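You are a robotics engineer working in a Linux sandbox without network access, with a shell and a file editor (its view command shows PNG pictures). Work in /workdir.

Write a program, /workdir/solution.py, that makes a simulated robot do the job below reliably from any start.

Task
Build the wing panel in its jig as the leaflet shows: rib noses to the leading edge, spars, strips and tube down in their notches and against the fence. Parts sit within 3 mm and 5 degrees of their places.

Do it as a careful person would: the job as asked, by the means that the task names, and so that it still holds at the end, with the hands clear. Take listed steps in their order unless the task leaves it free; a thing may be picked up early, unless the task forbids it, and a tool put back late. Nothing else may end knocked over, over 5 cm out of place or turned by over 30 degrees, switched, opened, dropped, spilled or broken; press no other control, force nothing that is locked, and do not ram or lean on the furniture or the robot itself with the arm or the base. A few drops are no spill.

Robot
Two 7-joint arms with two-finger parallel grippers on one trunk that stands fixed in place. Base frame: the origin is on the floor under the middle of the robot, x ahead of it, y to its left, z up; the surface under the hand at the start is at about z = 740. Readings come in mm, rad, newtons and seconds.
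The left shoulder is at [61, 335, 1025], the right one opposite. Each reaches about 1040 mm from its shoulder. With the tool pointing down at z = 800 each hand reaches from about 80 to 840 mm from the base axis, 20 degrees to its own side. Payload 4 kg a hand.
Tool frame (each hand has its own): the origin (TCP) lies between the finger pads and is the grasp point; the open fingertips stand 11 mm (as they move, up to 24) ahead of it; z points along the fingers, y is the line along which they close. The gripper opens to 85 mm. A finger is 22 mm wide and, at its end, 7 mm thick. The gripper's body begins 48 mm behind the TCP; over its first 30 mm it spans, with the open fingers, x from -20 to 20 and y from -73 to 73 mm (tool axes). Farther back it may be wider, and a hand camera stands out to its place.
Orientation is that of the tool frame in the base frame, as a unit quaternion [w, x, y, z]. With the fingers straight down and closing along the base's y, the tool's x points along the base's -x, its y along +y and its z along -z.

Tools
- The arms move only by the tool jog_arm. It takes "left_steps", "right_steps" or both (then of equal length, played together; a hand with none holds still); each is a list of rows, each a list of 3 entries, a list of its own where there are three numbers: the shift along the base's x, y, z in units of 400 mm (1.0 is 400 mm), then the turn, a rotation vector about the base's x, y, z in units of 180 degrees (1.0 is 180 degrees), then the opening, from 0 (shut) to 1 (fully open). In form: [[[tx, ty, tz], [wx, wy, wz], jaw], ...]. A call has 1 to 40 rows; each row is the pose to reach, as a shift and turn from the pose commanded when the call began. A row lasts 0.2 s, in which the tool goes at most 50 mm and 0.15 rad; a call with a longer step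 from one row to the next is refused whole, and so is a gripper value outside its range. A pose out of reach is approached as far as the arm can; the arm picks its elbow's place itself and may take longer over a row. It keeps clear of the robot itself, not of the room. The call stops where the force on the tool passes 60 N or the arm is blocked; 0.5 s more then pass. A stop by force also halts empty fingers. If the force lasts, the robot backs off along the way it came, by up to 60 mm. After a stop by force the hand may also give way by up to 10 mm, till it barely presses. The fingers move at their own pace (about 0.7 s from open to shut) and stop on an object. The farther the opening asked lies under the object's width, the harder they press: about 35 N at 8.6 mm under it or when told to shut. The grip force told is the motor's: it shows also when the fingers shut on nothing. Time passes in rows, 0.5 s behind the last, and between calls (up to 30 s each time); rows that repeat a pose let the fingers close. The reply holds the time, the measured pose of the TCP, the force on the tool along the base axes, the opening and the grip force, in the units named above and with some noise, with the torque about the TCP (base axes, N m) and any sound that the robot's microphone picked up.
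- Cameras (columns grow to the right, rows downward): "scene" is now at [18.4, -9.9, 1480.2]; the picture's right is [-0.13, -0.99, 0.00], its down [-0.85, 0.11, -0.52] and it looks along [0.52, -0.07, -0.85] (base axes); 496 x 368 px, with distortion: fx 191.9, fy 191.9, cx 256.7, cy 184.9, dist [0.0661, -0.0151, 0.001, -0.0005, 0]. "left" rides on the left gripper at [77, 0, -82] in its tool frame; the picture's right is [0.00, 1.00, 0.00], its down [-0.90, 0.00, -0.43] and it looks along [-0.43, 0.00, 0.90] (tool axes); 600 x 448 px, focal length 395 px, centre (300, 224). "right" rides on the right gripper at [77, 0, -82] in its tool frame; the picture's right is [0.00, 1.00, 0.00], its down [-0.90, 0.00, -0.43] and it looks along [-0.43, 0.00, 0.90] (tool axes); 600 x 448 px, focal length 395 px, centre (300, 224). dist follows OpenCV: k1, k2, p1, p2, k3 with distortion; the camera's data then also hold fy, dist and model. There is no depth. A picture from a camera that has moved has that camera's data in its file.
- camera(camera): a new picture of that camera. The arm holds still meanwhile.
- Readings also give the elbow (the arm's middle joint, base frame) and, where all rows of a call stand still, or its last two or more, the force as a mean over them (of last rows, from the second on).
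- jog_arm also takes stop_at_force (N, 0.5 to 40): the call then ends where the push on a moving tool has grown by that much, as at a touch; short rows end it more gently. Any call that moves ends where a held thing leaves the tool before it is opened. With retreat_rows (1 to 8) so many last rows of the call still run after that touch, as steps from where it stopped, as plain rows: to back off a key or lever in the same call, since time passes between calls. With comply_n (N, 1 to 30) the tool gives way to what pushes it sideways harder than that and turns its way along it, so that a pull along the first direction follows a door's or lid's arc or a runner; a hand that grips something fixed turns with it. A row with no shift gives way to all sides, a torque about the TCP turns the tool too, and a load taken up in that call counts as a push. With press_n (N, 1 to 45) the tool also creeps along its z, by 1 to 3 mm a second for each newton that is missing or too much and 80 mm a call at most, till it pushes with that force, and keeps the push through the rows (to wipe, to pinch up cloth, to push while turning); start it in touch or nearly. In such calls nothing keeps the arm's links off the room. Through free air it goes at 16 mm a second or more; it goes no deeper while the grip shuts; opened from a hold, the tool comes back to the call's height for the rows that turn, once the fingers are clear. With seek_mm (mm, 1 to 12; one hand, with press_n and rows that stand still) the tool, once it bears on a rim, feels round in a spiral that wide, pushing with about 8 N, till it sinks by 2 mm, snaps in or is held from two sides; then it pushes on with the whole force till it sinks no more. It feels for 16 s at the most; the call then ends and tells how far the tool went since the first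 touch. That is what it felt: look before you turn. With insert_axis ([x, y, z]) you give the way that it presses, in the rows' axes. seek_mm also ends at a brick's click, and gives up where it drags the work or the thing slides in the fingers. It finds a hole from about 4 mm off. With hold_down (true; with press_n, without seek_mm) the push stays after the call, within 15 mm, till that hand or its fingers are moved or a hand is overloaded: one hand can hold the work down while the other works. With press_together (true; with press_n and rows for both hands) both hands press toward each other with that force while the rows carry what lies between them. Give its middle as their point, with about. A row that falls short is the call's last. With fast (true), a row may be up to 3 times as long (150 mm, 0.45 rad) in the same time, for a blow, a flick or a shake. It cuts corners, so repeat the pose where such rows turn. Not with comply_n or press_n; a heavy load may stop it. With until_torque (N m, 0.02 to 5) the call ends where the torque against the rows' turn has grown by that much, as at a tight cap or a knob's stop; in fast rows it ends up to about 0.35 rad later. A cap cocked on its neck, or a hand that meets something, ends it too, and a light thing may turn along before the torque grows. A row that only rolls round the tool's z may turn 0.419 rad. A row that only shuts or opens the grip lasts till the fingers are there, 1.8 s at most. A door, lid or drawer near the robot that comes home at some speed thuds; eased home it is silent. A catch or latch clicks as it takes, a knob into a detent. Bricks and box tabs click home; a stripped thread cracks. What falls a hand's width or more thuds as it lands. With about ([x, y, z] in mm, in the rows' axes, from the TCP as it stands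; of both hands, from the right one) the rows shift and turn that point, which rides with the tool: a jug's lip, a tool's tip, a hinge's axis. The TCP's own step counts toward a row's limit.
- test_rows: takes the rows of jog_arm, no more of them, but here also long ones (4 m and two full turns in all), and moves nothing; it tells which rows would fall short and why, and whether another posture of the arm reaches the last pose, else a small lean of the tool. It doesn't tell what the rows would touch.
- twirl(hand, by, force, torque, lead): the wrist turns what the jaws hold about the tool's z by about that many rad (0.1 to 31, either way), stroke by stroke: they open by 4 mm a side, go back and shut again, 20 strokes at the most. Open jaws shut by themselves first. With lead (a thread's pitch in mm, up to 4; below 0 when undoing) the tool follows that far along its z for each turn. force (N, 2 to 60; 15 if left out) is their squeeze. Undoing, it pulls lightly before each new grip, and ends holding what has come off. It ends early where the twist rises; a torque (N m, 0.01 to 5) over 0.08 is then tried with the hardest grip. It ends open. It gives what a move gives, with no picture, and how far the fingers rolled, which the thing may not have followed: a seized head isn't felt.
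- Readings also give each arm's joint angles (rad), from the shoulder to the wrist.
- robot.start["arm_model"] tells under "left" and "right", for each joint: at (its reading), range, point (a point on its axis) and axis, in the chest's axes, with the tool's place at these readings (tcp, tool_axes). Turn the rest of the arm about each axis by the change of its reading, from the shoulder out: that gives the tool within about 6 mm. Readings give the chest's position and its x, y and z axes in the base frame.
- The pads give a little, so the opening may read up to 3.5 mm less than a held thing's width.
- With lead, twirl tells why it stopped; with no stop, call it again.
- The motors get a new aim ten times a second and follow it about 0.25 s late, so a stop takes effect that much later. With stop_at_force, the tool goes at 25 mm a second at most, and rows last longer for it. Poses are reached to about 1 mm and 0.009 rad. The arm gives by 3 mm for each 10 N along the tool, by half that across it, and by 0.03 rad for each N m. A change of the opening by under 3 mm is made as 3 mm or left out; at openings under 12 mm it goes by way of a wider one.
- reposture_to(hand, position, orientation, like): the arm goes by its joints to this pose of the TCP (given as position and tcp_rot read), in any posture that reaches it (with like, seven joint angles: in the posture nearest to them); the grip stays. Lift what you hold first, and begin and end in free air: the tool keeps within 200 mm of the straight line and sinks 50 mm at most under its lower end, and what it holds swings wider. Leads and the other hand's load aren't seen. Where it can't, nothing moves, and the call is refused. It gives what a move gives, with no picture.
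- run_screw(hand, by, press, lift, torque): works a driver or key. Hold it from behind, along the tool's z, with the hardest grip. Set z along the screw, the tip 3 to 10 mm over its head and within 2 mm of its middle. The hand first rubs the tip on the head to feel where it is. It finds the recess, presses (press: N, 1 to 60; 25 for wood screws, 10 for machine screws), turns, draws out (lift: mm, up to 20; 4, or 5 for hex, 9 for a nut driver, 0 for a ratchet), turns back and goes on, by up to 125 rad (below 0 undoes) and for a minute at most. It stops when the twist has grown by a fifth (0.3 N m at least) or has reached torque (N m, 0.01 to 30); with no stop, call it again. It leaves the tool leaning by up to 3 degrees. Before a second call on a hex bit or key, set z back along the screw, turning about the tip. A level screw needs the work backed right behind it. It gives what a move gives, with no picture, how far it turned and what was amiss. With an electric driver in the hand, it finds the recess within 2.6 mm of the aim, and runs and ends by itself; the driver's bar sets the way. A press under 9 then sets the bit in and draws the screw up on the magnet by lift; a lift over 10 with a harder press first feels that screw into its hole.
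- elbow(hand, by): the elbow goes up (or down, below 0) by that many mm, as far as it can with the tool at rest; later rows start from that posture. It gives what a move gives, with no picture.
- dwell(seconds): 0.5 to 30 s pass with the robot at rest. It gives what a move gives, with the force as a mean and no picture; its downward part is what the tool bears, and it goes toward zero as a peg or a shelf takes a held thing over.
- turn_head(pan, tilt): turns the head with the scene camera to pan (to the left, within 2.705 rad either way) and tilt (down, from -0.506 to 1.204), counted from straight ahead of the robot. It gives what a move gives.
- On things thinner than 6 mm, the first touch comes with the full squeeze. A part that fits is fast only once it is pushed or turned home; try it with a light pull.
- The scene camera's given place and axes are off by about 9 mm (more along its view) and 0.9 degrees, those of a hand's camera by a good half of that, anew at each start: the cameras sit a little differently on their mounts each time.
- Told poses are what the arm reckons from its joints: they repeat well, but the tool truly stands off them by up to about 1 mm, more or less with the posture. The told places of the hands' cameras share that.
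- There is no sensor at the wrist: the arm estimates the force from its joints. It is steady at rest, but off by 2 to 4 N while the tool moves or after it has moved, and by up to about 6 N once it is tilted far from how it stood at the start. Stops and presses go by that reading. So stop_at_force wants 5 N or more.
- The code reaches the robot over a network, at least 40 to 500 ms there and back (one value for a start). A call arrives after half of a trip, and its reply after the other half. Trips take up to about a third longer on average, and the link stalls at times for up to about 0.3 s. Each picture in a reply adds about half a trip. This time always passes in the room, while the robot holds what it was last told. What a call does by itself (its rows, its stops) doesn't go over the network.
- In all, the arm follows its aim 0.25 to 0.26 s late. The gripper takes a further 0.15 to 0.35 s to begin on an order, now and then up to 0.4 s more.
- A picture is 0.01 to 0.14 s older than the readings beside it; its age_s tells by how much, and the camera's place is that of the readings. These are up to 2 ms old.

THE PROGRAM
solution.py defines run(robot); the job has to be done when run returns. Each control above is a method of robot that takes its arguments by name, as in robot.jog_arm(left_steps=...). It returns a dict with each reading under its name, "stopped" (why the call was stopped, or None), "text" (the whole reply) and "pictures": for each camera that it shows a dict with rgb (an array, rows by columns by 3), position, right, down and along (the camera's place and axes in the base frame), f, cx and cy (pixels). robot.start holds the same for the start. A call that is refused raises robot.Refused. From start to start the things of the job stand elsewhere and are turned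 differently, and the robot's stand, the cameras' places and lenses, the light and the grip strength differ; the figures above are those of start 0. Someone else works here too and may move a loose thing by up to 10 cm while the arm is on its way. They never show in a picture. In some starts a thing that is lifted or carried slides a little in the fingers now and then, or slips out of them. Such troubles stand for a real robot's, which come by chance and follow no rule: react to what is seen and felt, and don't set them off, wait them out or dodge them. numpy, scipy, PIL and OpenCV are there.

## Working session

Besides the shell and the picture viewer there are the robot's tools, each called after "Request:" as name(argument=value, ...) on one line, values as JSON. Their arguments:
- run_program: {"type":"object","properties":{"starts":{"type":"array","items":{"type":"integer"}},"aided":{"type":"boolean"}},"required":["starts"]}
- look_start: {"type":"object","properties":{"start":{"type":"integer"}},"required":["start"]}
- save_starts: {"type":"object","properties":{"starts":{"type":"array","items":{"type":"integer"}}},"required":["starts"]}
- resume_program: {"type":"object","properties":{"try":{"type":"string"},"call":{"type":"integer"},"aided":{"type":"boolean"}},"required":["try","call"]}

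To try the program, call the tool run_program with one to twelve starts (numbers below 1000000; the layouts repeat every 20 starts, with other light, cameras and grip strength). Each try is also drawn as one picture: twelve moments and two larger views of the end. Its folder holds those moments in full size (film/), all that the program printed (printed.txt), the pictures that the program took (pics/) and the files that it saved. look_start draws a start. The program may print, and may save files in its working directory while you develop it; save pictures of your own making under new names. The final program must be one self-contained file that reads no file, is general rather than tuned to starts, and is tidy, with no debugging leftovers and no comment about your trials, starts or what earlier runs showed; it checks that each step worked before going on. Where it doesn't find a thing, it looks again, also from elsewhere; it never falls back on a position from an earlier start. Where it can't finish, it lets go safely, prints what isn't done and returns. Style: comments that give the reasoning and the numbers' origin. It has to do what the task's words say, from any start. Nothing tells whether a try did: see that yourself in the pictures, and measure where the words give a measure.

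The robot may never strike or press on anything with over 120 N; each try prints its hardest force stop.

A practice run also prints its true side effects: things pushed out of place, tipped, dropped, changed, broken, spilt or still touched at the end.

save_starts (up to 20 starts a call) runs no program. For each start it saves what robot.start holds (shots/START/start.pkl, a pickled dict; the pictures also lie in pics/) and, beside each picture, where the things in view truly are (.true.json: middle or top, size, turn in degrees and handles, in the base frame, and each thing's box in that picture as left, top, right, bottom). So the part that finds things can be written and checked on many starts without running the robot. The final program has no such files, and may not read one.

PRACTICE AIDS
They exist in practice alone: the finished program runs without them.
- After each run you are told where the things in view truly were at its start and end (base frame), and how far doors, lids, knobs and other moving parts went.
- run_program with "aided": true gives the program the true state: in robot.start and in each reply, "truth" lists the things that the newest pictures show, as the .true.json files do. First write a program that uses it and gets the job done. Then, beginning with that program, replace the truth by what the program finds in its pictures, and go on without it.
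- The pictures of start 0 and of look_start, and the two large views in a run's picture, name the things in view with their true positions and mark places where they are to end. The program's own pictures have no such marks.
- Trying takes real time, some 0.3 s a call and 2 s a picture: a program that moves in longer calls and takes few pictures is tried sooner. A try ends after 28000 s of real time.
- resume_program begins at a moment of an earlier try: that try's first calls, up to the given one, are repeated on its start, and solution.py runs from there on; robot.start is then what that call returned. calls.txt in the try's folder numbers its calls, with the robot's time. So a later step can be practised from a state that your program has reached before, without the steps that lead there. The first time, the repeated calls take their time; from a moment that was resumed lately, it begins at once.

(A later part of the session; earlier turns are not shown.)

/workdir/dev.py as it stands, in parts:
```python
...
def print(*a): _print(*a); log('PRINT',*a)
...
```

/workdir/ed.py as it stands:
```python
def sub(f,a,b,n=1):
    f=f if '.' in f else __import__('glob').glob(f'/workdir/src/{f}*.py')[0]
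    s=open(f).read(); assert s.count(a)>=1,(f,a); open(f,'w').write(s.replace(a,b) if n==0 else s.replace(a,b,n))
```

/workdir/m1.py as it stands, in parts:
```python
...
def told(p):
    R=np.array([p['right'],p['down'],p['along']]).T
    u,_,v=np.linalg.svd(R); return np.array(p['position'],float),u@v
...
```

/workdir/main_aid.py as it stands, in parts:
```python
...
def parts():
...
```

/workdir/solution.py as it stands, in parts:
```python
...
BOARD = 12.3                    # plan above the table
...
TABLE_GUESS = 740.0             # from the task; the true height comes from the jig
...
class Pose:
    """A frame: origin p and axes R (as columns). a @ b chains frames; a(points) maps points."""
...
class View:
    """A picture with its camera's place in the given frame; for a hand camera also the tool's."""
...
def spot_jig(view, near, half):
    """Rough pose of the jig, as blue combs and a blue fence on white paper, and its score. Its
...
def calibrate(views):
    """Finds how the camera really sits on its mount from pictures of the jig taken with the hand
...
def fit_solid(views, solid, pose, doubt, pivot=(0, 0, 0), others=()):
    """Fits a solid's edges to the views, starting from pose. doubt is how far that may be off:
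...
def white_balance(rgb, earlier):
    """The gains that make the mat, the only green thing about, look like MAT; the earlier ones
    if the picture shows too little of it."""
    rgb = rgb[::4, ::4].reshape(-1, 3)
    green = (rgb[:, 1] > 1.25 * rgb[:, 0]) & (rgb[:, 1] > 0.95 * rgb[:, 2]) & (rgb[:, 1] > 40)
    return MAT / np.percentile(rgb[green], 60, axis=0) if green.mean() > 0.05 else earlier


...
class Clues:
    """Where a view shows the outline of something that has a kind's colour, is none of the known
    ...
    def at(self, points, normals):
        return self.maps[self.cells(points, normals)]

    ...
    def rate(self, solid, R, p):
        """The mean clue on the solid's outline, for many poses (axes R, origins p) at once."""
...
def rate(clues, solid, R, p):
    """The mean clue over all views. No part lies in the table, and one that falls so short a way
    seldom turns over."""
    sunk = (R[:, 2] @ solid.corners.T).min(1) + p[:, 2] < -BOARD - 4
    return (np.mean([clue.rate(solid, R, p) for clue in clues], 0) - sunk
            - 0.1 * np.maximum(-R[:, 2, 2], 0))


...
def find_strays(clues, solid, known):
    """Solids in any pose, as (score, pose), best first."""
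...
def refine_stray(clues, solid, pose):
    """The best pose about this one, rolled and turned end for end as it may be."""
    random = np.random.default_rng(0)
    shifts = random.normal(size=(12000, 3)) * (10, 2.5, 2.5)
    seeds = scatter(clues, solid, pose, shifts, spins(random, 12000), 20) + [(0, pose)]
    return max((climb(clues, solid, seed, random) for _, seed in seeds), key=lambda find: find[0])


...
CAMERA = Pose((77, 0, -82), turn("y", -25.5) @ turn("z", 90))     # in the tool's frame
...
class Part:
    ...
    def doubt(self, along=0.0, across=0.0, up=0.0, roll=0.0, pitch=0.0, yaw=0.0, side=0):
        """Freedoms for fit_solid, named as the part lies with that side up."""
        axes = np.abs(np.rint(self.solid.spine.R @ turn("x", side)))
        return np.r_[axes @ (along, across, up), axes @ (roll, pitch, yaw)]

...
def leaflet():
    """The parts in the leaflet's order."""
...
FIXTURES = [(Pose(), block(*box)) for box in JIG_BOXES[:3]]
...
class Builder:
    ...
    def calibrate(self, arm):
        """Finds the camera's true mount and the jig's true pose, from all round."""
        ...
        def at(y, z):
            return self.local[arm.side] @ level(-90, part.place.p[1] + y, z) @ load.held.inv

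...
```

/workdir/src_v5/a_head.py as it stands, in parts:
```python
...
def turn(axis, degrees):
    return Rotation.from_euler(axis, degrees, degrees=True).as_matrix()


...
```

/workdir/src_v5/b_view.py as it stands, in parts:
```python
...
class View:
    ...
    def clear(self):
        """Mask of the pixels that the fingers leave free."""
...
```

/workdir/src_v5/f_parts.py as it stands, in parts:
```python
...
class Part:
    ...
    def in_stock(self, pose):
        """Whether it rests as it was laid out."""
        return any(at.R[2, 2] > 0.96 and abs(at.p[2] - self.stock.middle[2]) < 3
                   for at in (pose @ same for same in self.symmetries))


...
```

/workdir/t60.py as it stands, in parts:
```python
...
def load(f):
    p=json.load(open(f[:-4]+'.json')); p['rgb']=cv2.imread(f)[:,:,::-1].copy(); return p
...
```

View /tmp/a.png

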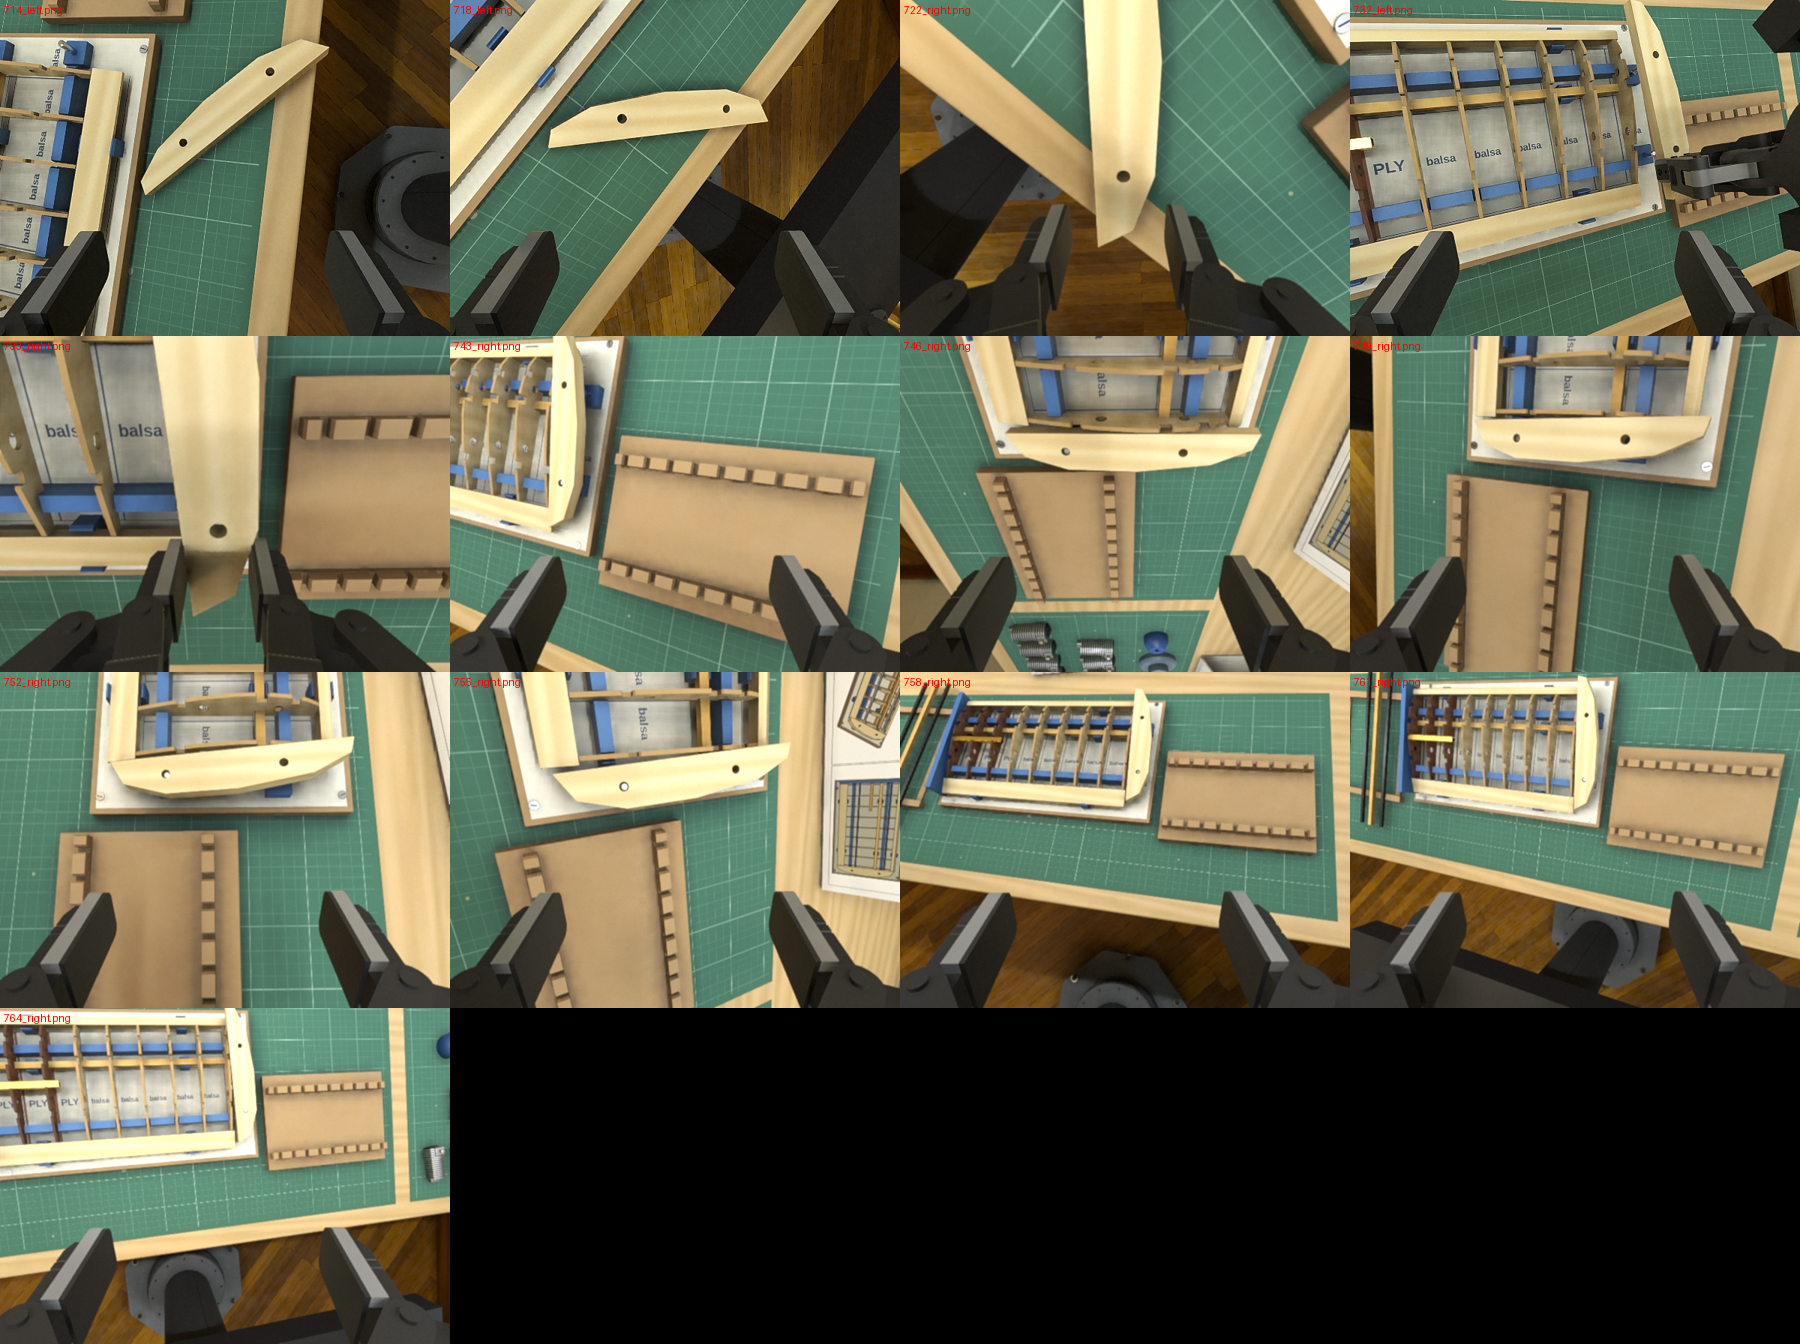

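```bash
cd /workdir && cat src/e_arm.py; sed -n '/^class Solid/,/def hides/p' src/c_solid.py; cat runs/029_start202/pics/594_right.json; cat dev.py; cat mkd2.sh drop3.py
```

```text
# ---------------------------------------------------------------------------------------------
# The arms.
# ---------------------------------------------------------------------------------------------
CAMERA = Pose((77, 0, -82), turn("y", -25.5) @ turn("z", 90))     # in the tool's frame
# The first six joints (degrees) with the hand ahead of its shoulder and the elbow out.
POSTURE = [-50, 45, -65, 90, 40, 80]
SWIVEL = 55.0       # how far the elbow is usually turned outward from straight up


class Arm:
    """One arm with its gripper and camera. It takes and gives poses in the jig's frame; each arm
    has its own idea of where that is, which cancels most of its errors."""

    def __init__(self, robot, side):
        self.robot, self.side = robot, side
        self.sign = 1 if side == "left" else -1
        self.reply = robot.start
        self.jig = Pose()
        self.commanded = self.pose      # in the base frame; a call's rows count from it
        self.jaw = 85.0
        self.mount, self.gains = np.zeros(6), np.full(3, 1 / 230)
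        self.load = None
        # Where the camera has seen held parts (offset, skew), and how far each sighting counts.
        self.sightings, self.weights = [(0.0, 0.0)], [0.02]
        model = robot.start["arm_model"][side]
        chest = Pose(robot.start["chest position"], np.array(robot.start["chest axes"]).T)
        self.points, self.axes = chest(model["point"]), np.array(model["axis"]) @ chest.R.T
        self.zero, self.range = np.array(model["at"]), np.array(model["range"])
        self.tool = self.pose
        self.shoulder = self.points[1]

    @property
    def pose(self):
        w, x, y, z = self.reply[self.side + "_tcp_rot"]
        return self.jig.inv @ Pose(self.reply[self.side + "_position"],
                                   Rotation.from_quat((x, y, z, w)).as_matrix())

    @property
    def aim(self):
        return self.jig.inv @ self.commanded

    @property
    def home(self):
        """The waiting place: high in front of its own shoulder, out of the other arm's way."""
        return self.jig.inv @ Pose((430, 450 * self.sign, 1010), hand_axes(180))

    @property
    def width(self):
        return self.reply[self.side + "_width"]

    def twist(self, pose):
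        """About where the last joint stands (degrees), and the heading at which it is at zero:
        when the camera looks back at the shoulder, but for the 35 degrees that the elbow
        stands out to the side."""
        wrist = pose((0, 0, -WRIST)) - self.jig.inv(self.shoulder)
        middle = np.degrees(np.arctan2(wrist[1], wrist[0])) + 180 - 35 * self.sign
        return wrap(hand_angles(pose.R)[0] - middle), middle

    def angles(self, pose):
        """Yaw, lean and roll, the yaw unwound so that no turn passes the last joint's stop."""
        return np.r_[sum(self.twist(pose)), hand_angles(pose.R)[1:]]

    def reaches(self, pose):
        """The wrist is neither too far, nor folded up, nor at the trunk, the last joint is off
        its stops, and the hand keeps away from where the other one waits."""
        tcp, wrist = self.jig(pose([(0, 0, 0), (0, 0, -WRIST)]))
        return (290 < np.linalg.norm(wrist - self.shoulder) < REACH and np.hypot(*wrist[:2]) > 240
                and abs(self.twist(pose)[0]) < 150
                and min(tcp[1] * self.sign, wrist[1] * self.sign) > -290)

    def links(self, joints):
        """For these joint angles, in the base frame: the tool's pose, and each joint's point and
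        axis."""
        turns = Rotation.from_rotvec(self.axes * (joints - self.zero)[:, None]).as_matrix()
        moved, points, axes = Pose(), [], []
        for point, axis, R in zip(self.points, self.axes, turns):
            points.append(moved(point))
            axes.append(moved.R @ axis)
            moved = moved @ Pose(point - R @ point, R)
        return moved @ self.tool, np.array(points), np.array(axes)

    def posture(self, pose, swivel=SWIVEL):
        """Joint angles for the pose with the elbow out, or None if they would lie near a stop or
        the hand would point along the forearm, where it cannot turn freely."""
        goal = self.jig @ pose
        reach = goal((0, 0, -WRIST)) - self.shoulder
        left = np.cross((0, 0, 1), reach)
        # Normal of the plane through shoulder, elbow and wrist.
        normal = Rotation.from_rotvec(-self.sign * swivel * reach / np.linalg.norm(reach),
                                      degrees=True).apply(left / np.linalg.norm(left))
        joints = np.radians(POSTURE + [-self.sign * self.twist(pose)[0]])
        for _ in range(40):
            tool, points, axes = self.links(joints)
            # An angle counts like the arc that it makes at 300 mm.
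            miss = np.r_[goal.p - tool.p, 300 * Rotation.from_matrix(goal.R @ tool.R.T).as_rotvec(),
                         normal @ (self.shoulder - points[3])]
            if np.abs(miss).max() < 0.5:
                joints = np.radians(wrap(np.degrees(joints)))
                room = np.minimum(joints - self.range[:, 0], self.range[:, 1] - joints).min()
                return joints if room > 0.15 and joints[5] > 0.3 else None
            rates = np.c_[np.cross(axes, tool.p - points), 300 * axes,
                          np.cross(axes, points[3] - points) @ normal * (np.arange(7) < 3)]
            step = np.linalg.solve(rates @ rates.T + 100 * np.eye(7), rates @ miss)
            joints = joints + step * min(1.0, 0.4 / np.abs(step).max())
        return None

    def works_at(self, pose):
        """Whether the arm moves freely at the pose and above it."""
        return all(self.reaches(at) and any(self.posture(at, swivel) is not None
                                            for swivel in (SWIVEL, 30, 80))
                   for at in (pose, pose.shifted((0, 0, 55))))

    def line(self, start, goal, pace):
        """The rows' poses from start to goal. A row may turn 0.15 rad (8.6 degrees) at the most;
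        a large turn goes the way round that the last joint allows."""
        gap, a, b = start.gap(goal), self.angles(start), self.angles(goal)
        small = np.linalg.norm(gap[3:]) < 20
        turning = np.linalg.norm(gap[3:]) if small else np.abs(b - a).sum()
        count = int(np.ceil(max(1, np.linalg.norm(gap[:3]) / pace, turning / 8)))
        return [start.nudged(gap * t) if small else
                Pose(start.p + (goal.p - start.p) * t, hand_axes(*(a + (b - a) * t)))
                for t in np.arange(1, count + 1) / count]

    def mind_load(self):
        if self.load and self.width < self.load.grip.width / 2:
            self.commanded = self.jig @ self.pose
            raise Trouble("it slipped out of the fingers")

    def go(self, *waypoints, jaw=None, pace=45.0, rest=0, stop=None):
        """Straight lines through the waypoints at pace mm a row, then rest rows standing still.
        With stop (N) it halts at a touch. Returns why the robot stopped early, or None."""
        self.jaw = self.jaw if jaw is None else jaw
        path, last = [], self.aim
        for goal in waypoints:
            path += [self.jig @ pose for pose in self.line(last, goal, pace)]
            last = goal
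        path += [path[-1]] * rest
        extra = {} if stop is None else {"stop_at_force": stop}
        for first in range(0, len(path), 40):
            start, chunk = self.commanded, path[first:first + 40]
            rows = [[((pose.p - start.p) / 400).tolist(),
                     (Rotation.from_matrix(pose.R @ start.R.T).as_rotvec() / np.pi).tolist(),
                     self.jaw / 85.0] for pose in chunk]
            self.reply = self.robot.jog_arm(**{self.side + "_steps": rows}, **extra)
            self.commanded, reached = chunk[-1], self.jig @ self.pose
            self.mind_load()
            miss = reached.gap(self.commanded)
            if self.reply["stopped"] and stop is not None and len(waypoints) == 1:
                # After a touch the commanded pose stays on the line, as far as the tool got.
                way = (path[-1].p - start.p) / max(np.linalg.norm(path[-1].p - start.p), 1e-6)
                self.commanded = Pose(start.p + way * ((reached.p - start.p) @ way), start.R)
            elif self.reply["stopped"] or max(np.linalg.norm(miss[:3]) / 8,
                                              np.linalg.norm(miss[3:]) / 2) > 1:
                self.commanded = reached
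            else:
                continue
            return self.reply["stopped"] or "it fell short"
        return None

    def move(self, *waypoints, **how):
        """As go, through free air, where nothing should stop the arm."""
        stopped = self.go(*waypoints, **how)
        if stopped:
            raise Trouble(f"the {self.side} arm did not get there: {stopped}")

    def fly(self, goal, exact=True, **how):
        """To the goal by a way that stays above everything on the table."""
        if self.aim.p[2] < FLYING - 1:
            self.move(self.aim.shifted((0, 0, FLYING - self.aim.p[2])), pace=30)
        stopped = self.go(goal.shifted((0, 0, max(0.0, FLYING - goal.p[2]))), goal, **how)
        if stopped and (exact or self.reply["stopped"]):
            raise Trouble(f"the {self.side} arm did not get there: {stopped}")

    def grip(self, opening):
        """Sets the fingers; a row that does nothing else lasts till they are there."""
        self.go(self.aim, jaw=opening, rest=2)

    def settle(self, goal, yaw_within=0.3, tries=6):
        """The arm leaves out steps under about 1 mm and 0.5 degrees, so it lands a little off, and
        differently each time that it comes from farther away. Come again till it is close."""
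        self.move(goal, rest=1)
        for _ in range(tries):
            off = self.pose.p - goal.p
            spin = Rotation.from_matrix(self.pose.R @ goal.R.T).as_rotvec(degrees=True)
            if np.abs(off).max() < 0.65 and abs(spin[2]) < yaw_within and np.abs(spin).max() < 0.45:
                break
            # Half of the miss is taken for a lasting offset of the commanded pose.
            drift = Rotation.from_rotvec(spin / 2, degrees=True).as_matrix()
            self.commanded = self.jig @ Pose(self.aim.p + off / 2, drift @ self.aim.R)
            self.move(Pose(goal.p + (0, 0, 4), turn("z", 1.3) @ goal.R), goal)

    def reposture(self, goal, swivel=SWIVEL):
        """Goes to the goal by the joints, if the robot can. Returns whether it set out."""
        joints, pose = self.posture(goal, swivel), self.jig @ goal
        if joints is None:
            return False
        x, y, z, w = Rotation.from_matrix(pose.R).as_quat()
        try:
            self.reply = self.robot.reposture_to(hand=self.side, position=pose.p.tolist(),
                                                 orientation=[w, x, y, z], like=joints.tolist())
        except self.robot.Refused:
            return False
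        there = not self.reply["stopped"] and np.linalg.norm(self.pose.p - goal.p) < 8
        self.commanded = pose if there else self.jig @ self.pose
        self.mind_load()
        return True

    def swing(self, goal, swivel=SWIVEL):
        """To a pose high above the table by the joints. Along straight lines the elbow drifts to
        where it likes; this way the posture is always a good one."""
        # On the way the tool may sink 50 mm.
        if self.aim.p[2] < FLYING + 29:
            self.go(self.aim.shifted((0, 0, FLYING + 30 - self.aim.p[2])), pace=30)
        # A turn that is too wide for one swing can mostly be made by way of the waiting place.
        if not (self.reposture(goal, swivel)
                or self.reposture(self.home) and self.reposture(goal, swivel)):
            self.fly(goal, exact=False)

    def look(self):
        picture = self.robot.camera(camera=self.side)["pictures"][self.side]
        self.gains = white_balance(picture["rgb"], self.gains)
        return View(picture, self.jig, self.pose, self.width, self.mount, self.gains)

    def look_at(self, target, offset, yaw=180.0, show=None):
        """A picture of the target from about target + offset, the hand's heading about yaw, with
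        the points show in it if that can be. Out of reach, the hand turns about the line of
        sight and draws toward its waiting place."""
        distance = np.linalg.norm(offset)
        homeward = (self.home.p - target - offset) * (1, 1, 0)
        homeward *= distance / max(np.linalg.norm(homeward), 1.0)
        options = []
        for step in np.arange(0, 1, 0.08):
            way = -(offset + step * homeward)
            way /= np.linalg.norm(way)
            for spin in range(-90, 91, 15):
                x, y, z = turn("z", -yaw - spin) @ way
                # The middle of what the fingers leave free lies 14 degrees off the tool's axis.
                roll = np.arcsin(np.clip(y / 0.97, -1, 1))
                lean = np.arctan2(x, -z) - np.arctan2(0.243, 0.97 * np.cos(roll))
                axes = hand_axes(yaw + spin, np.degrees(lean), np.degrees(roll))
                pose = Pose(target - distance * way - axes @ CAMERA.p, axes)
                pose = pose.shifted(way * max(0.0, FLYING + 25 - pose.p[2]) / way[2])
                if axes[2, 2] < -0.7 and self.reaches(pose):
                    q = (pose @ CAMERA).inv([target] if show is None else show)
                    # The free part of the picture, in focal lengths from its middle.
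                    outside = (np.abs(q[:, :2] / q[:, 2:] - (0, -0.17)) - (0.73, 0.37)).max()
                    options.append((step + abs(spin) / 150 + 4 * max(outside, 0), pose))
        for _, pose in sorted(options, key=lambda option: option[0]):
            if self.posture(pose) is not None:
                self.swing(pose)
                # Pictures are a little older than the readings, so come to rest first.
                self.go(self.aim, jaw=85.0, rest=2)
                return self.look()
        raise Trouble(f"the {self.side} hand cannot get a view of that place")
class Solid:
    """An outline (x, z) with holes (x, z, radius), drawn out along y to either side; frame sets it
    into the part's axes."""

    def __init__(self, outline, half, frame=Pose(), step=2.0, holes=()):
        a = np.array(outline, float)
        if (a[:, 0] * np.roll(a[:, 1], -1) - a[:, 1] * np.roll(a[:, 0], -1)).sum() < 0:
            a = a[::-1]
        self.outline, self.half, self.frame = a, half, frame
        corner = np.insert(a, 1, 0.0, axis=1)
        run = np.roll(corner, -1, 0) - corner
        length = np.linalg.norm(run, axis=1)
        run /= length[:, None]
        normal = np.c_[run[:, 2], run[:, 1], -run[:, 0]]
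        y = np.array([0.0, 1.0, 0.0])

        def spread(span):
            count = max(1, int(span / step))
            return (np.arange(count) + 0.5) / count * span

        # Each row: a point on an edge, the edge's direction and the two faces that meet there.
        rows = []
        for i in range(len(a)):
            if length[i] > 2.5:
                rows += [(corner[i] + t * run[i] + side * half * y, run[i], normal[i], side * y)
                         for side in (-1, 1) for t in spread(length[i])]
            if normal[i] @ normal[i - 1] < 0.9:
                rows += [(corner[i] + (t - half) * y, y, normal[i], normal[i - 1])
                         for t in spread(2 * half)]
        for x, z, radius in holes:
            rows += [((x, side * half, z) + radius * R[:, 0], R[:, 2], side * y, side * y)
                     for side in (-1, 1) for R in (turn("y", angle) for angle in range(0, 360, 15))]
        rows = np.array(rows)
        self.points = frame(rows[:, 0])
        self.tangents, self.faces = rows[:, 1] @ frame.R.T, rows[:, 2:] @ frame.R.T
        self.corners = frame(np.r_[corner - half * y, corner + half * y])
        self.box = self.corners.min(0), self.corners.max(0)
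        self.long = int(np.argmax(self.box[1] - self.box[0]))       # the axis it is longest along
        # At its middle, with x along it.
        self.spine = Pose(np.mean(self.box, 0), turn("z", 90 if self.long else 180))

    def meets(self, a, b):
        """Whether two poses lie so near that they can only be sightings of one and the same."""
        return np.linalg.norm(a(self.spine.p) - b(self.spine.p)) < 17

    def hides(self, eye, points):
{"position": [337.2, 43.1, 961.7], "right": [0.7159, 0.6982, 0.0033], "down": [0.5251, -0.5416, 0.6565], "along": [0.4601, -0.4683, -0.7543], "f": 394.9, "cx": 300.0, "cy": 224.0, "age_s": 0.028}

# ---- development logging (not part of the final program) ----
import pickle, traceback, time
np.set_printoptions(precision=2,suppress=True,linewidth=200)
_f=open('log.txt','w'); _D={'views':[],'fits':[],'calls':[]}; _S={'part':None,'step':'','t':0,'truth':None,'b':None,'all':{},'rel':None}
def log(*a): _f.write(' '.join(map(str,a))+'\n'); _f.flush()
_print=print
def print(*a): _print(*a); log('PRINT',*a)
_KIND={'plywood rib':'ply','balsa rib':'balsa','trailing edge':'trailing','leading edge':'leading','carbon strip':'strip','spruce spar':'spar','brass joiner tube':'tube','wing tip':'tip'}
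def _call(r,k,kw): return getattr(r,k)(**kw)
class _Robot:
    def __init__(s,r): s._r=r; s.start=r.start; s.Refused=r.Refused; s.n=0
    def __getattr__(s,k):
        def call(**kw):
            try: rep=_call(s._r,k,kw); s.n+=1
            except s.Refused as e: log('   REFUSED',s.n,_S['step'],k,str(e)[:130]); raise
            _S['t']=rep.get('time',_S['t']); T=rep.get('truth'); T=T['things'] if isinstance(T,dict) else T
            if T is not None: _S['truth']=T
            if k=='camera': _S['pic']=rep['pictures'][kw['camera']]
            _D['calls'].append(dict(n=s.n,call=k,part=_S['part'],step=_S['step'],truth=T,kw=kw,rep={q:v for q,v in rep.items() if q not in('pictures','truth','text')}))
            if rep.get('stopped'): log('    STOP',s.n,_S['step'],str(rep['stopped']).split('): ')[-1][:40])
            for line in rep.get('text','').split('\n'):
                if 'sound' in line.lower() or 'thud' in line.lower(): log('    SOUND',s.n,line[:100])
            return rep
        return call
def _near(arm,kind,P):
    if not _S['truth']: return ''
    S=SOLIDS[kind]; W=arm.jig@P; c=W((S.box[0]+S.box[1])/2)
    t=min([t for t in _S['truth'] if _KIND.get(t['name'])==kind],key=lambda t:np.linalg.norm(t['centre']-c),default=None)
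    return '' if t is None else f"T{np.round((t['centre']-c)@W.R,1)} y{wrap(t['yaw']+90-W.yaw):.0f} t{t['tilt']}"
_look=Arm.look
def look(arm):
    _S['arm']=arm; v=_look(arm); p=dict(_S['pic']); p['rgb']=cv2.imencode('.png',np.asarray(p['rgb']))[1]; v.n=len(_D['views']); v.arm=arm
    j7=np.degrees(arm.reply[arm.side+'_joint angles'][6]); miss=np.abs(arm.pose.gap(arm.aim)).max()
    if abs(j7)>160 or miss>2: log('   j7',round(j7),round(arm.twist(arm.pose)[0]),hand_angles(arm.pose.R),miss)
    _D['views'].append(dict(n=arm.robot.n,part=_S['part'],step=_S['step'],side=arm.side,pic=p,jig=(arm.jig.p,arm.jig.R),tool=(arm.pose.p,arm.pose.R),width=arm.width,mount=arm.mount,gains=arm.gains,truth=_S['truth'],q=arm.reply[arm.side+'_joint angles'],elbow=arm.reply[arm.side+'_elbow'],twist=arm.twist(arm.pose)[0]))
    return v
Arm.look=look
_fit=fit_solid
def fit_solid(views,solid,pose,doubt,pivot=(0,0,0),others=(),**kw):
    out=_fit(views,solid,pose,doubt,pivot,others,**kw); P,sh=out[:2]; kind=[k for k in SOLIDS if SOLIDS[k] is solid][0]
    _D['fits'].append(dict(part=_S['part'],step=_S['step'],views=[v.n for v in views],cams=[(v.camera.p,v.camera.R) for v in views],kind=kind,start=(pose.p,pose.R),doubt=doubt,pivot=pivot,pose=(P.p,P.R),share=sh,others=[(a.p,a.R,s.outline,s.half,s.frame.p,s.frame.R) for a,s in others]))
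    if _S['step'] not in('examine','find','install'): log('   fit',_S['step'],[v.n for v in views],(pose@Pose(pivot)).gap(P@Pose(pivot)),sh,_near(views[-1].arm,kind,P))
    return out
_fj=fit_jig
def fit_jig(view,jig,covers=(),*a,**kw):
    J,s=_fj(view,jig,covers,*a,**kw)
    if covers: log('   jig',view.n,Pose().gap(J),round(s,2))
    return J,s
_cal=calibrate
def calibrate(views):
    m,j,e=_cal(views); log('cal',m,j.p,round(j.yaw,2),round(e,2)); return m,j,e
_spot=spot
def spot(view,kind,*a,**kw):
    F=_spot(view,kind,*a,**kw); log('   spot',view.n,kind,[(round(s,2),*np.round([*P.p[:2],P.yaw]).astype(int).tolist()) for s,P in F]); return F
def _show(P): return np.round([*P.p,*Rotation.from_matrix(P.R).as_euler('ZYX',degrees=True)]).astype(int).tolist()
_fs=find_strays
def find_strays(clues,solid,known):
    t=time.process_time(); F=_fs(clues,solid,known); views=[c.view for c in clues]; kind=[k for k in SOLIDS if SOLIDS[k] is solid][0]
    _D.setdefault('hunts',[]).append(dict(views=[v.n for v in views],kind=kind,known=known,found=[(s,P.p,P.R) for s,P in F],part=_S['part']))
    log('   strays',views[0].n,round(time.process_time()-t),[(round(s,2),_show(P),_near(views[0].arm,kind,P)) for s,P in F[:2]]); return F
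_rs=refine_stray
def refine_stray(clues,solid,pose):
    s,P=_rs(clues,solid,pose); views=[c.view for c in clues]; kind=[k for k in SOLIDS if SOLIDS[k] is solid][0]
    _D.setdefault('refines',[]).append(dict(views=[v.n for v in views],kind=kind,start=(pose.p,pose.R),found=(s,P.p,P.R),part=_S['part']))
    log('   refine',views[0].n,round(s,2),_show(P),_near(views[0].arm,kind,P)); return s,P
_ins=Builder.inspect
def inspect(b,*a):
    for c,P in _ins(b,*a):
        log('   inspect',round(c,2),_show(P),_near(a[0],a[1].kind,P)); yield c,P
Builder.inspect=inspect
def _wrap(name):
    f=getattr(Builder,name)
    def g(b,*a,**kw):
        old=_S['step']; _S['step']=name; k=len(_D['fits']); nv=len(_D['views'])
        if name=='install': _S['part']=a[0].name; log(f"{_S['t']:.0f}s call {b.robot.n}",a[0].name)
        if name=='check_ribs': _S['part']='check'; log(f"{_S['t']:.0f}s call {b.robot.n}",'check')
        if name=='feel_fence': h=a[0].held
        try: r=f(b,*a,**kw)
        except Trouble as e: log('   TROUBLE',b.robot.n,name,e); raise
        finally: _S['step']=old
        if name=='examine': log('   examine',len(_D['views'])-1,round(r[1],2),[round(float(f['share'].sum()),2) for f in _D['fits'][k:]],a[2].gap(r[0]),_near(a[0],a[1].kind,r[0]))
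        if name=='choose_grip': log('   grip',r[0].side,'side',r[2].side,hand_angles((r[1]@r[2].tool).R).round(),r[2].point.round())
        if name=='find' and (a[1] is not None or len(_D['views'])-nv>2): log('   FIND',b.robot.n,_show(r),_near(_S['arm'],a[0].kind,r))
        if name=='plan_hand_over': log('   PLAN',b.robot.n,r[0].point.round(),hand_angles((r[1]@a[0].held.inv).R).round(),hand_angles((r[1]@r[0].tool).R).round(),r[2])
        if name=='clasp': log('' if r else 'BLOCKED','   clasp',b.robot.n,a[0].width,(a[2]@a[3].tool).gap(a[0].pose)[:3].round(1),a[0].reply[a[0].side+'_contact_force'])
        if name=='seated' and not r: log('   UNSEATED',a[0].name)
        if name=='misplacement': log('   MISPLACED',round(r,1))
        if name=='feel_fence': log('   fence',h.gap(a[0].held)[1].round(2))
        if name=='lower':
            arm,part=a[0].arm,a[0].part; P=b.local[arm.side].inv@a[0].pose
            log('   lower',b.robot.n,round(r,2),part.place.gap(P),arm.reply[arm.side+'_contact_force'],arm.width,_near(arm,part.kind,a[0].pose))
        return r
    setattr(Builder,name,g)
for _n in [n for n in vars(Builder) if n[0]!='_' and n not in('other','park','obstacles','fingers','side_view','build','look_across','look_round','free','fits_place','meeting','hunt','locate','inspect')]: _wrap(_n)
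_run=run
def run(robot):
    try: _run(_Robot(robot))
    except Exception: log('CRASH',[l.strip()[-40:] for l in traceback.format_exc().split('\n') if 'File' in l and ', in g' not in l][-4:],traceback.format_exc().split('\n')[-2]); _print(traceback.format_exc()[-80:])
    finally:
        log('end',_S['t']); pickle.dump(_D,open('data.pkl','wb'))
#!/bin/bash
(cat dev.py; echo "NDROP=$1"; cat drop2.py) > devdrop.py; ./mk.sh devdrop.py; python -c "import solution"

# ---- development: only the ply ribs; one topples in the rack, one falls over the jig ----
_DROP.clear(); _k=int(_rng.integers(1,3)); _DROP[_names[_k]]=1; _DROP[_names[_k+1]]=3; _END=True
_leaflet=leaflet
def leaflet(): return _leaflet()[:4]
```

```bash
cd /workdir && cat > replay.py <<'E'
"""Offline views of a run that has no data.pkl."""
import glob,os,json,pickle,numpy as np
from PIL import Image
import solution as S
from solution import *
np.set_printoptions(precision=2,suppress=True,linewidth=200)
class Run:
    def __init__(s,run):
        s.dir=f'/workdir/runs/{run}/pics'; s.names={}
        for p in glob.glob(s.dir+'/*.png'):
            n,side=os.path.basename(p)[:-4].split('_'); s.names[int(n),side]=p
        f=f'/tmp/cal_{run}.pkl'
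        if os.path.exists(f): c=pickle.load(open(f,'rb'))
        else:
            sc=sorted(n for n,side in s.names if side=='scene')[1]
            jig,_=spot_jig(View(s.pic(sc,'scene')),(550,0,TABLE_GUESS+BOARD),(350,550)); c={}
            for side in('left','right'):
                ns=sorted(n for n,sd in s.names if sd==side and n>0)
                views=[s.raw(n,side,jig,np.zeros(6)) for n in ns[:4]]
                m,j,e=calibrate(views); J=jig@j; c[side]=(m,J.p,J.R,ns[4:7]); print(side,m,J.p,e)
            pickle.dump(c,open(f,'wb'))
        s.cal=c; s.gains={}
    def pic(s,n,side):
        p=s.names[n,side]; d=json.load(open(p[:-4]+'.json')); d['rgb']=np.array(Image.open(p).convert('RGB')); return d
    def raw(s,n,side,jig,mount,opening=85.):
        d=s.pic(n,side); v=View(d,jig,None,opening,mount,white_balance(d['rgb'],np.full(3,1/230))); v.tool=v.told@CAMERA.inv; v.n=n; return v
    def view(s,n,opening=85.):
        side=[sd for k,sd in s.names if k==n][0]; m,p,R,_=s.cal[side]; return s.raw(n,side,Pose(p,R),m,opening)
    def before(s,side): return [s.view(n) for n in s.cal[side][3]]
def show(P): return np.round([*P.p,*Rotation.from_matrix(P.R).as_euler('ZYX',degrees=True)]).astype(int).tolist()
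E
cat > t80.py <<'E'
from replay import *
r=Run('029_start202'); parts=leaflet(); part=parts[13]; solid=part.solid
known=FIXTURES+[(p.place,p.solid) for p in parts[:13]]; points=np.concatenate([at(t.points) for at,t in known])
sv=[Clues(r.view(n),'tip',known,b) for n,b in zip((585,588,591),r.before('right'))]
F=find_strays(sv,solid,points); print([(round(s,2),show(P)) for s,P in F[:4]])
for (s,rough),ns in zip(F[:3],[(594,597,601,605),(608,611,614,618),(621,624,628,631)]):
    views=[r.view(n) for n in ns]; cl=[Clues(v,'tip',known) for v in views]
    s,P=refine_stray(cl,solid,rough); print('refine',round(s,2),show(P))
    for k,v in enumerate(part.variants):
        if k in(0,1,4,5):
            Q,c=fit_solid(views,solid,P@v,part.doubt(4,3,4,8,1,1),solid.spine.p,known); print('  ',k,show(P@v),show(Q),c,round(2*np.sqrt(c.prod()),2), rate(cl,solid,Q.R[None],Q.p[None]))
E
python t80.py
```

```text
left [ 3.1  -0.28  2.46  0.74  0.13  0.07] [605.56  93.71 751.88] 0.6335273728161679
right [ 2.46  1.13 -4.93  0.19  0.37  0.37] [606.22  95.06 752.25] 0.8545534483124015
[(0.63, [-179, -135, -6, 45, 1, -32]), (0.43, [-208, -157, -3, -132, 0, -40]), (0.42, [-187, -145, 21, 44, 1, -54]), (0.41, [-174, -124, 64, 52, 47, 74])]
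refine 0.58 [-181, -131, -7, 44, 0, 28]
   0 [-181, -131, -7, 44, 0, 28] [-184, -133, -6, 44, 0, 24] [0.38 0.13] 0.44 [0.55]
   1 [-189, -142, -8, -136, 0, -28] [-196, -146, -8, -135, -1, -28] [0.16 0.11] 0.26 [-0.69]
   4 [-176, -137, 2, 44, 0, -152] [-171, -129, 5, 43, 1, -155] [0.2  0.08] 0.26 [0.23]
   5 [-187, -144, 3, -136, 0, 152] [-190, -147, 4, -136, 0, 155] [0.37 0.15] 0.48 [0.4]
refine 0.58 [-195, -143, -8, 44, 0, 29]
   0 [-195, -143, -8, 44, 0, 29] [-189, -139, -7, 44, 0, 24] [0.38 0.12] 0.43 [0.53]
   1 [-202, -154, -9, -136, 0, -29] [-208, -158, -8, -135, -1, -28] [0.15 0.1 ] 0.25 [-0.68]
   4 [-189, -149, 2, 44, 0, -151] [-190, -147, 5, 43, 1, -154] [0.19 0.12] 0.31 [0.22]
   5 [-200, -156, 3, -136, 0, 151] [-195, -151, 4, -136, 0, 155] [0.37 0.12] 0.42 [0.45]
refine 0.51 [-180, -138, 5, 44, 1, -56]
   0 [-180, -138, 5, 44, 1, -56] [-180, -137, 4, 44, 0, -53] [0.34 0.14] 0.44 [0.51]
   1 [-189, -147, 7, -136, -1, 56] [-187, -144, 7, -134, -3, 58] [0.16 0.1 ] 0.26 [0.34]
   4 [-186, -131, 14, 44, 1, 124] [-191, -133, 14, 44, 0, 121] [0.18 0.12] 0.29 [0.25]
   5 [-196, -139, 12, -136, -1, -124] [-197, -141, 11, -136, 0, -130] [0.36 0.15] 0.47 [0.46]
```

```bash
cd /workdir && cat > t81.py <<'E'
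from replay import *
import time
r=Run('029_start202'); parts=leaflet(); part=parts[13]; solid=part.solid
known=FIXTURES+[(p.place,p.solid) for p in parts[:13]]; points=np.concatenate([at(t.points) for at,t in known])
def P_(x,y,z,a,b,c): return Pose((x,y,z),turn('ZYX',(a,b,c)))
for P,ns in zip([P_(-181, -131, -7, 44, 0, 28),P_(-195, -143, -8, 44, 0, 29),P_(-180, -138, 5, 44, 1, -56)],[(594,597,601,605),(608,611,614,618),(621,624,628,631)]):
    views=[r.view(n) for n in ns]; cl=[Clues(v,'tip',known) for v in views]
    spine=P@solid.spine; yaw,pitch,_=Rotation.from_matrix(spine.R).as_euler('ZYX',degrees=True)
    flat=Pose(spine.p,turn('ZY',(yaw,pitch)))@solid.spine.inv
    print(ns)
    for k in(0,1,4,5):
        t=time.time()
        Q,c=fit_solid(views,solid,flat@part.variants[k],part.doubt(16,8,12,8,1,1),solid.spine.p,known)
        Q2,c2=fit_solid(views,solid,Q,part.doubt(4,3,4,8,1,1),solid.spine.p,known)
        print('  ',k,show(Q),c,show(Q2),c2,round(2*np.sqrt(c2.prod()),2), rate(cl,solid,Q2.R[None],Q2.p[None]),round(time.time()-t,1))
E
python t81.py
```

```text
(594, 597, 601, 605)
   0 [-188, -140, -12, 44, 0, -1] [0.56 0.25] [-188, -140, -12, 44, 0, -1] [0.55 0.26] 0.76 [0.48] 16.5
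   1 [-191, -145, -12, -136, 0, 1] [0.25 0.17] [-191, -145, -12, -135, 0, 2] [0.24 0.16] 0.39 [0.28] 17.7
   4 [-187, -141, 0, 44, -1, 178] [0.25 0.21] [-187, -141, 0, 44, -1, 178] [0.26 0.21] 0.46 [0.18] 11.2
   5 [-192, -144, 0, -136, 0, -179] [0.7  0.45] [-192, -144, 0, -136, 0, -179] [0.7  0.45] 1.12 [0.54] 16.6
(608, 611, 614, 618)
   0 [-183, -136, -12, 44, 0, -2] [0.49 0.31] [-183, -136, -12, 44, 0, -2] [0.49 0.31] 0.78 [0.45] 14.6
   1 [-191, -145, -12, -136, 0, 1] [0.25 0.17] [-191, -145, -12, -136, 0, 2] [0.24 0.16] 0.4 [0.27] 20.7
   4 [-191, -145, 0, 44, 0, 180] [0.25 0.22] [-191, -145, 0, 44, 0, 180] [0.25 0.24] 0.49 [0.2] 21.0
   5 [-192, -144, -1, -136, 0, -179] [0.68 0.45] [-192, -144, -1, -136, 0, -179] [0.68 0.45] 1.11 [0.55] 15.1
(621, 624, 628, 631)
   0 [-188, -140, -12, 44, 0, -1] [0.57 0.25] [-187, -140, -12, 44, 0, -1] [0.57 0.31] 0.84 [0.52] 19.0
   1 [-191, -146, -12, -136, -1, 1] [0.3  0.17] [-191, -145, -12, -136, 0, 1] [0.29 0.19] 0.47 [0.28] 17.1
   4 [-191, -145, 0, 44, 0, 179] [0.28 0.2 ] [-191, -145, 0, 44, 0, 180] [0.28 0.22] 0.49 [0.19] 13.3
   5 [-192, -144, 0, -136, 0, -179] [0.75 0.49] [-192, -144, 0, -136, 0, -179] [0.75 0.49] 1.21 [0.57] 19.2
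```

```bash
cd /workdir && python - <<'E'
from ed import sub
sub('f_','''        self.keyed = len(self.symmetries) < len(self.variants)
''','''        self.keyed = len(self.symmetries) < len(self.variants)
        # From above it looks much the same end for end; the tip does if it is also upside down.
        self.twins = [self.variants[k] for k in (0, 5 if kind == "tip" else 1)[:1 + self.keyed]]
''')
sub('g_','''        for about in (0, 180) if part.keyed and part.kind != "tip" else (0,):
''','''        for twin in part.twins:
''')
sub('g_','''                pose = rough @ Pose(R=turn("z", about) @ turn("x", lean))
''','''                pose = rough @ twin @ Pose(R=turn("x", lean))
''')
sub('g_','''                fits.append((pose, clear.sum() - 0.15 * (lean != 0) - endless))
''','''                fits.append((pose, clear.sum() - 0.15 * (not part.in_stock(pose)) - endless))
''')
sub('g_','''        starts = [pose]
        if part.stick:
            # Its outline says little about a stick's roll, but it nearly always lies on a face.
''','''        starts, loose = [pose], 3 if part.kind == "tip" else 1
        if not part.rib:
            # Its outline says little about its roll, but it nearly always lies on a face. For a
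            # part as broad as the tip, a wrong roll is also a centimetre in place.
''')
sub('g_','''        fits = [fit_solid(views, solid, start, part.doubt(4, 3, 4, 8, 1, 1), solid.spine.p, known)
                for start in starts]
''','''        doubt = part.doubt(5 * loose, 3 * loose, 4 * loose, 8, 1, 1)
        fits = [fit_solid(views, solid, start, doubt, solid.spine.p, known) for start in starts]
''')
E
grep -n "in_stock" src/*.py; python -c "import numpy as np; print(np.cos(np.radians([12,16])))"; ls shots/2
```

```text
src/f_parts.py:64:    def in_stock(self, pose):
src/g_build.py:141:                fits.append((pose, clear.sum() - 0.15 * (not part.in_stock(pose)) - endless))
src/g_build.py:219:        if near and not part.in_stock(near):
[0.9781476 0.9612617]
pics
start.pkl
```

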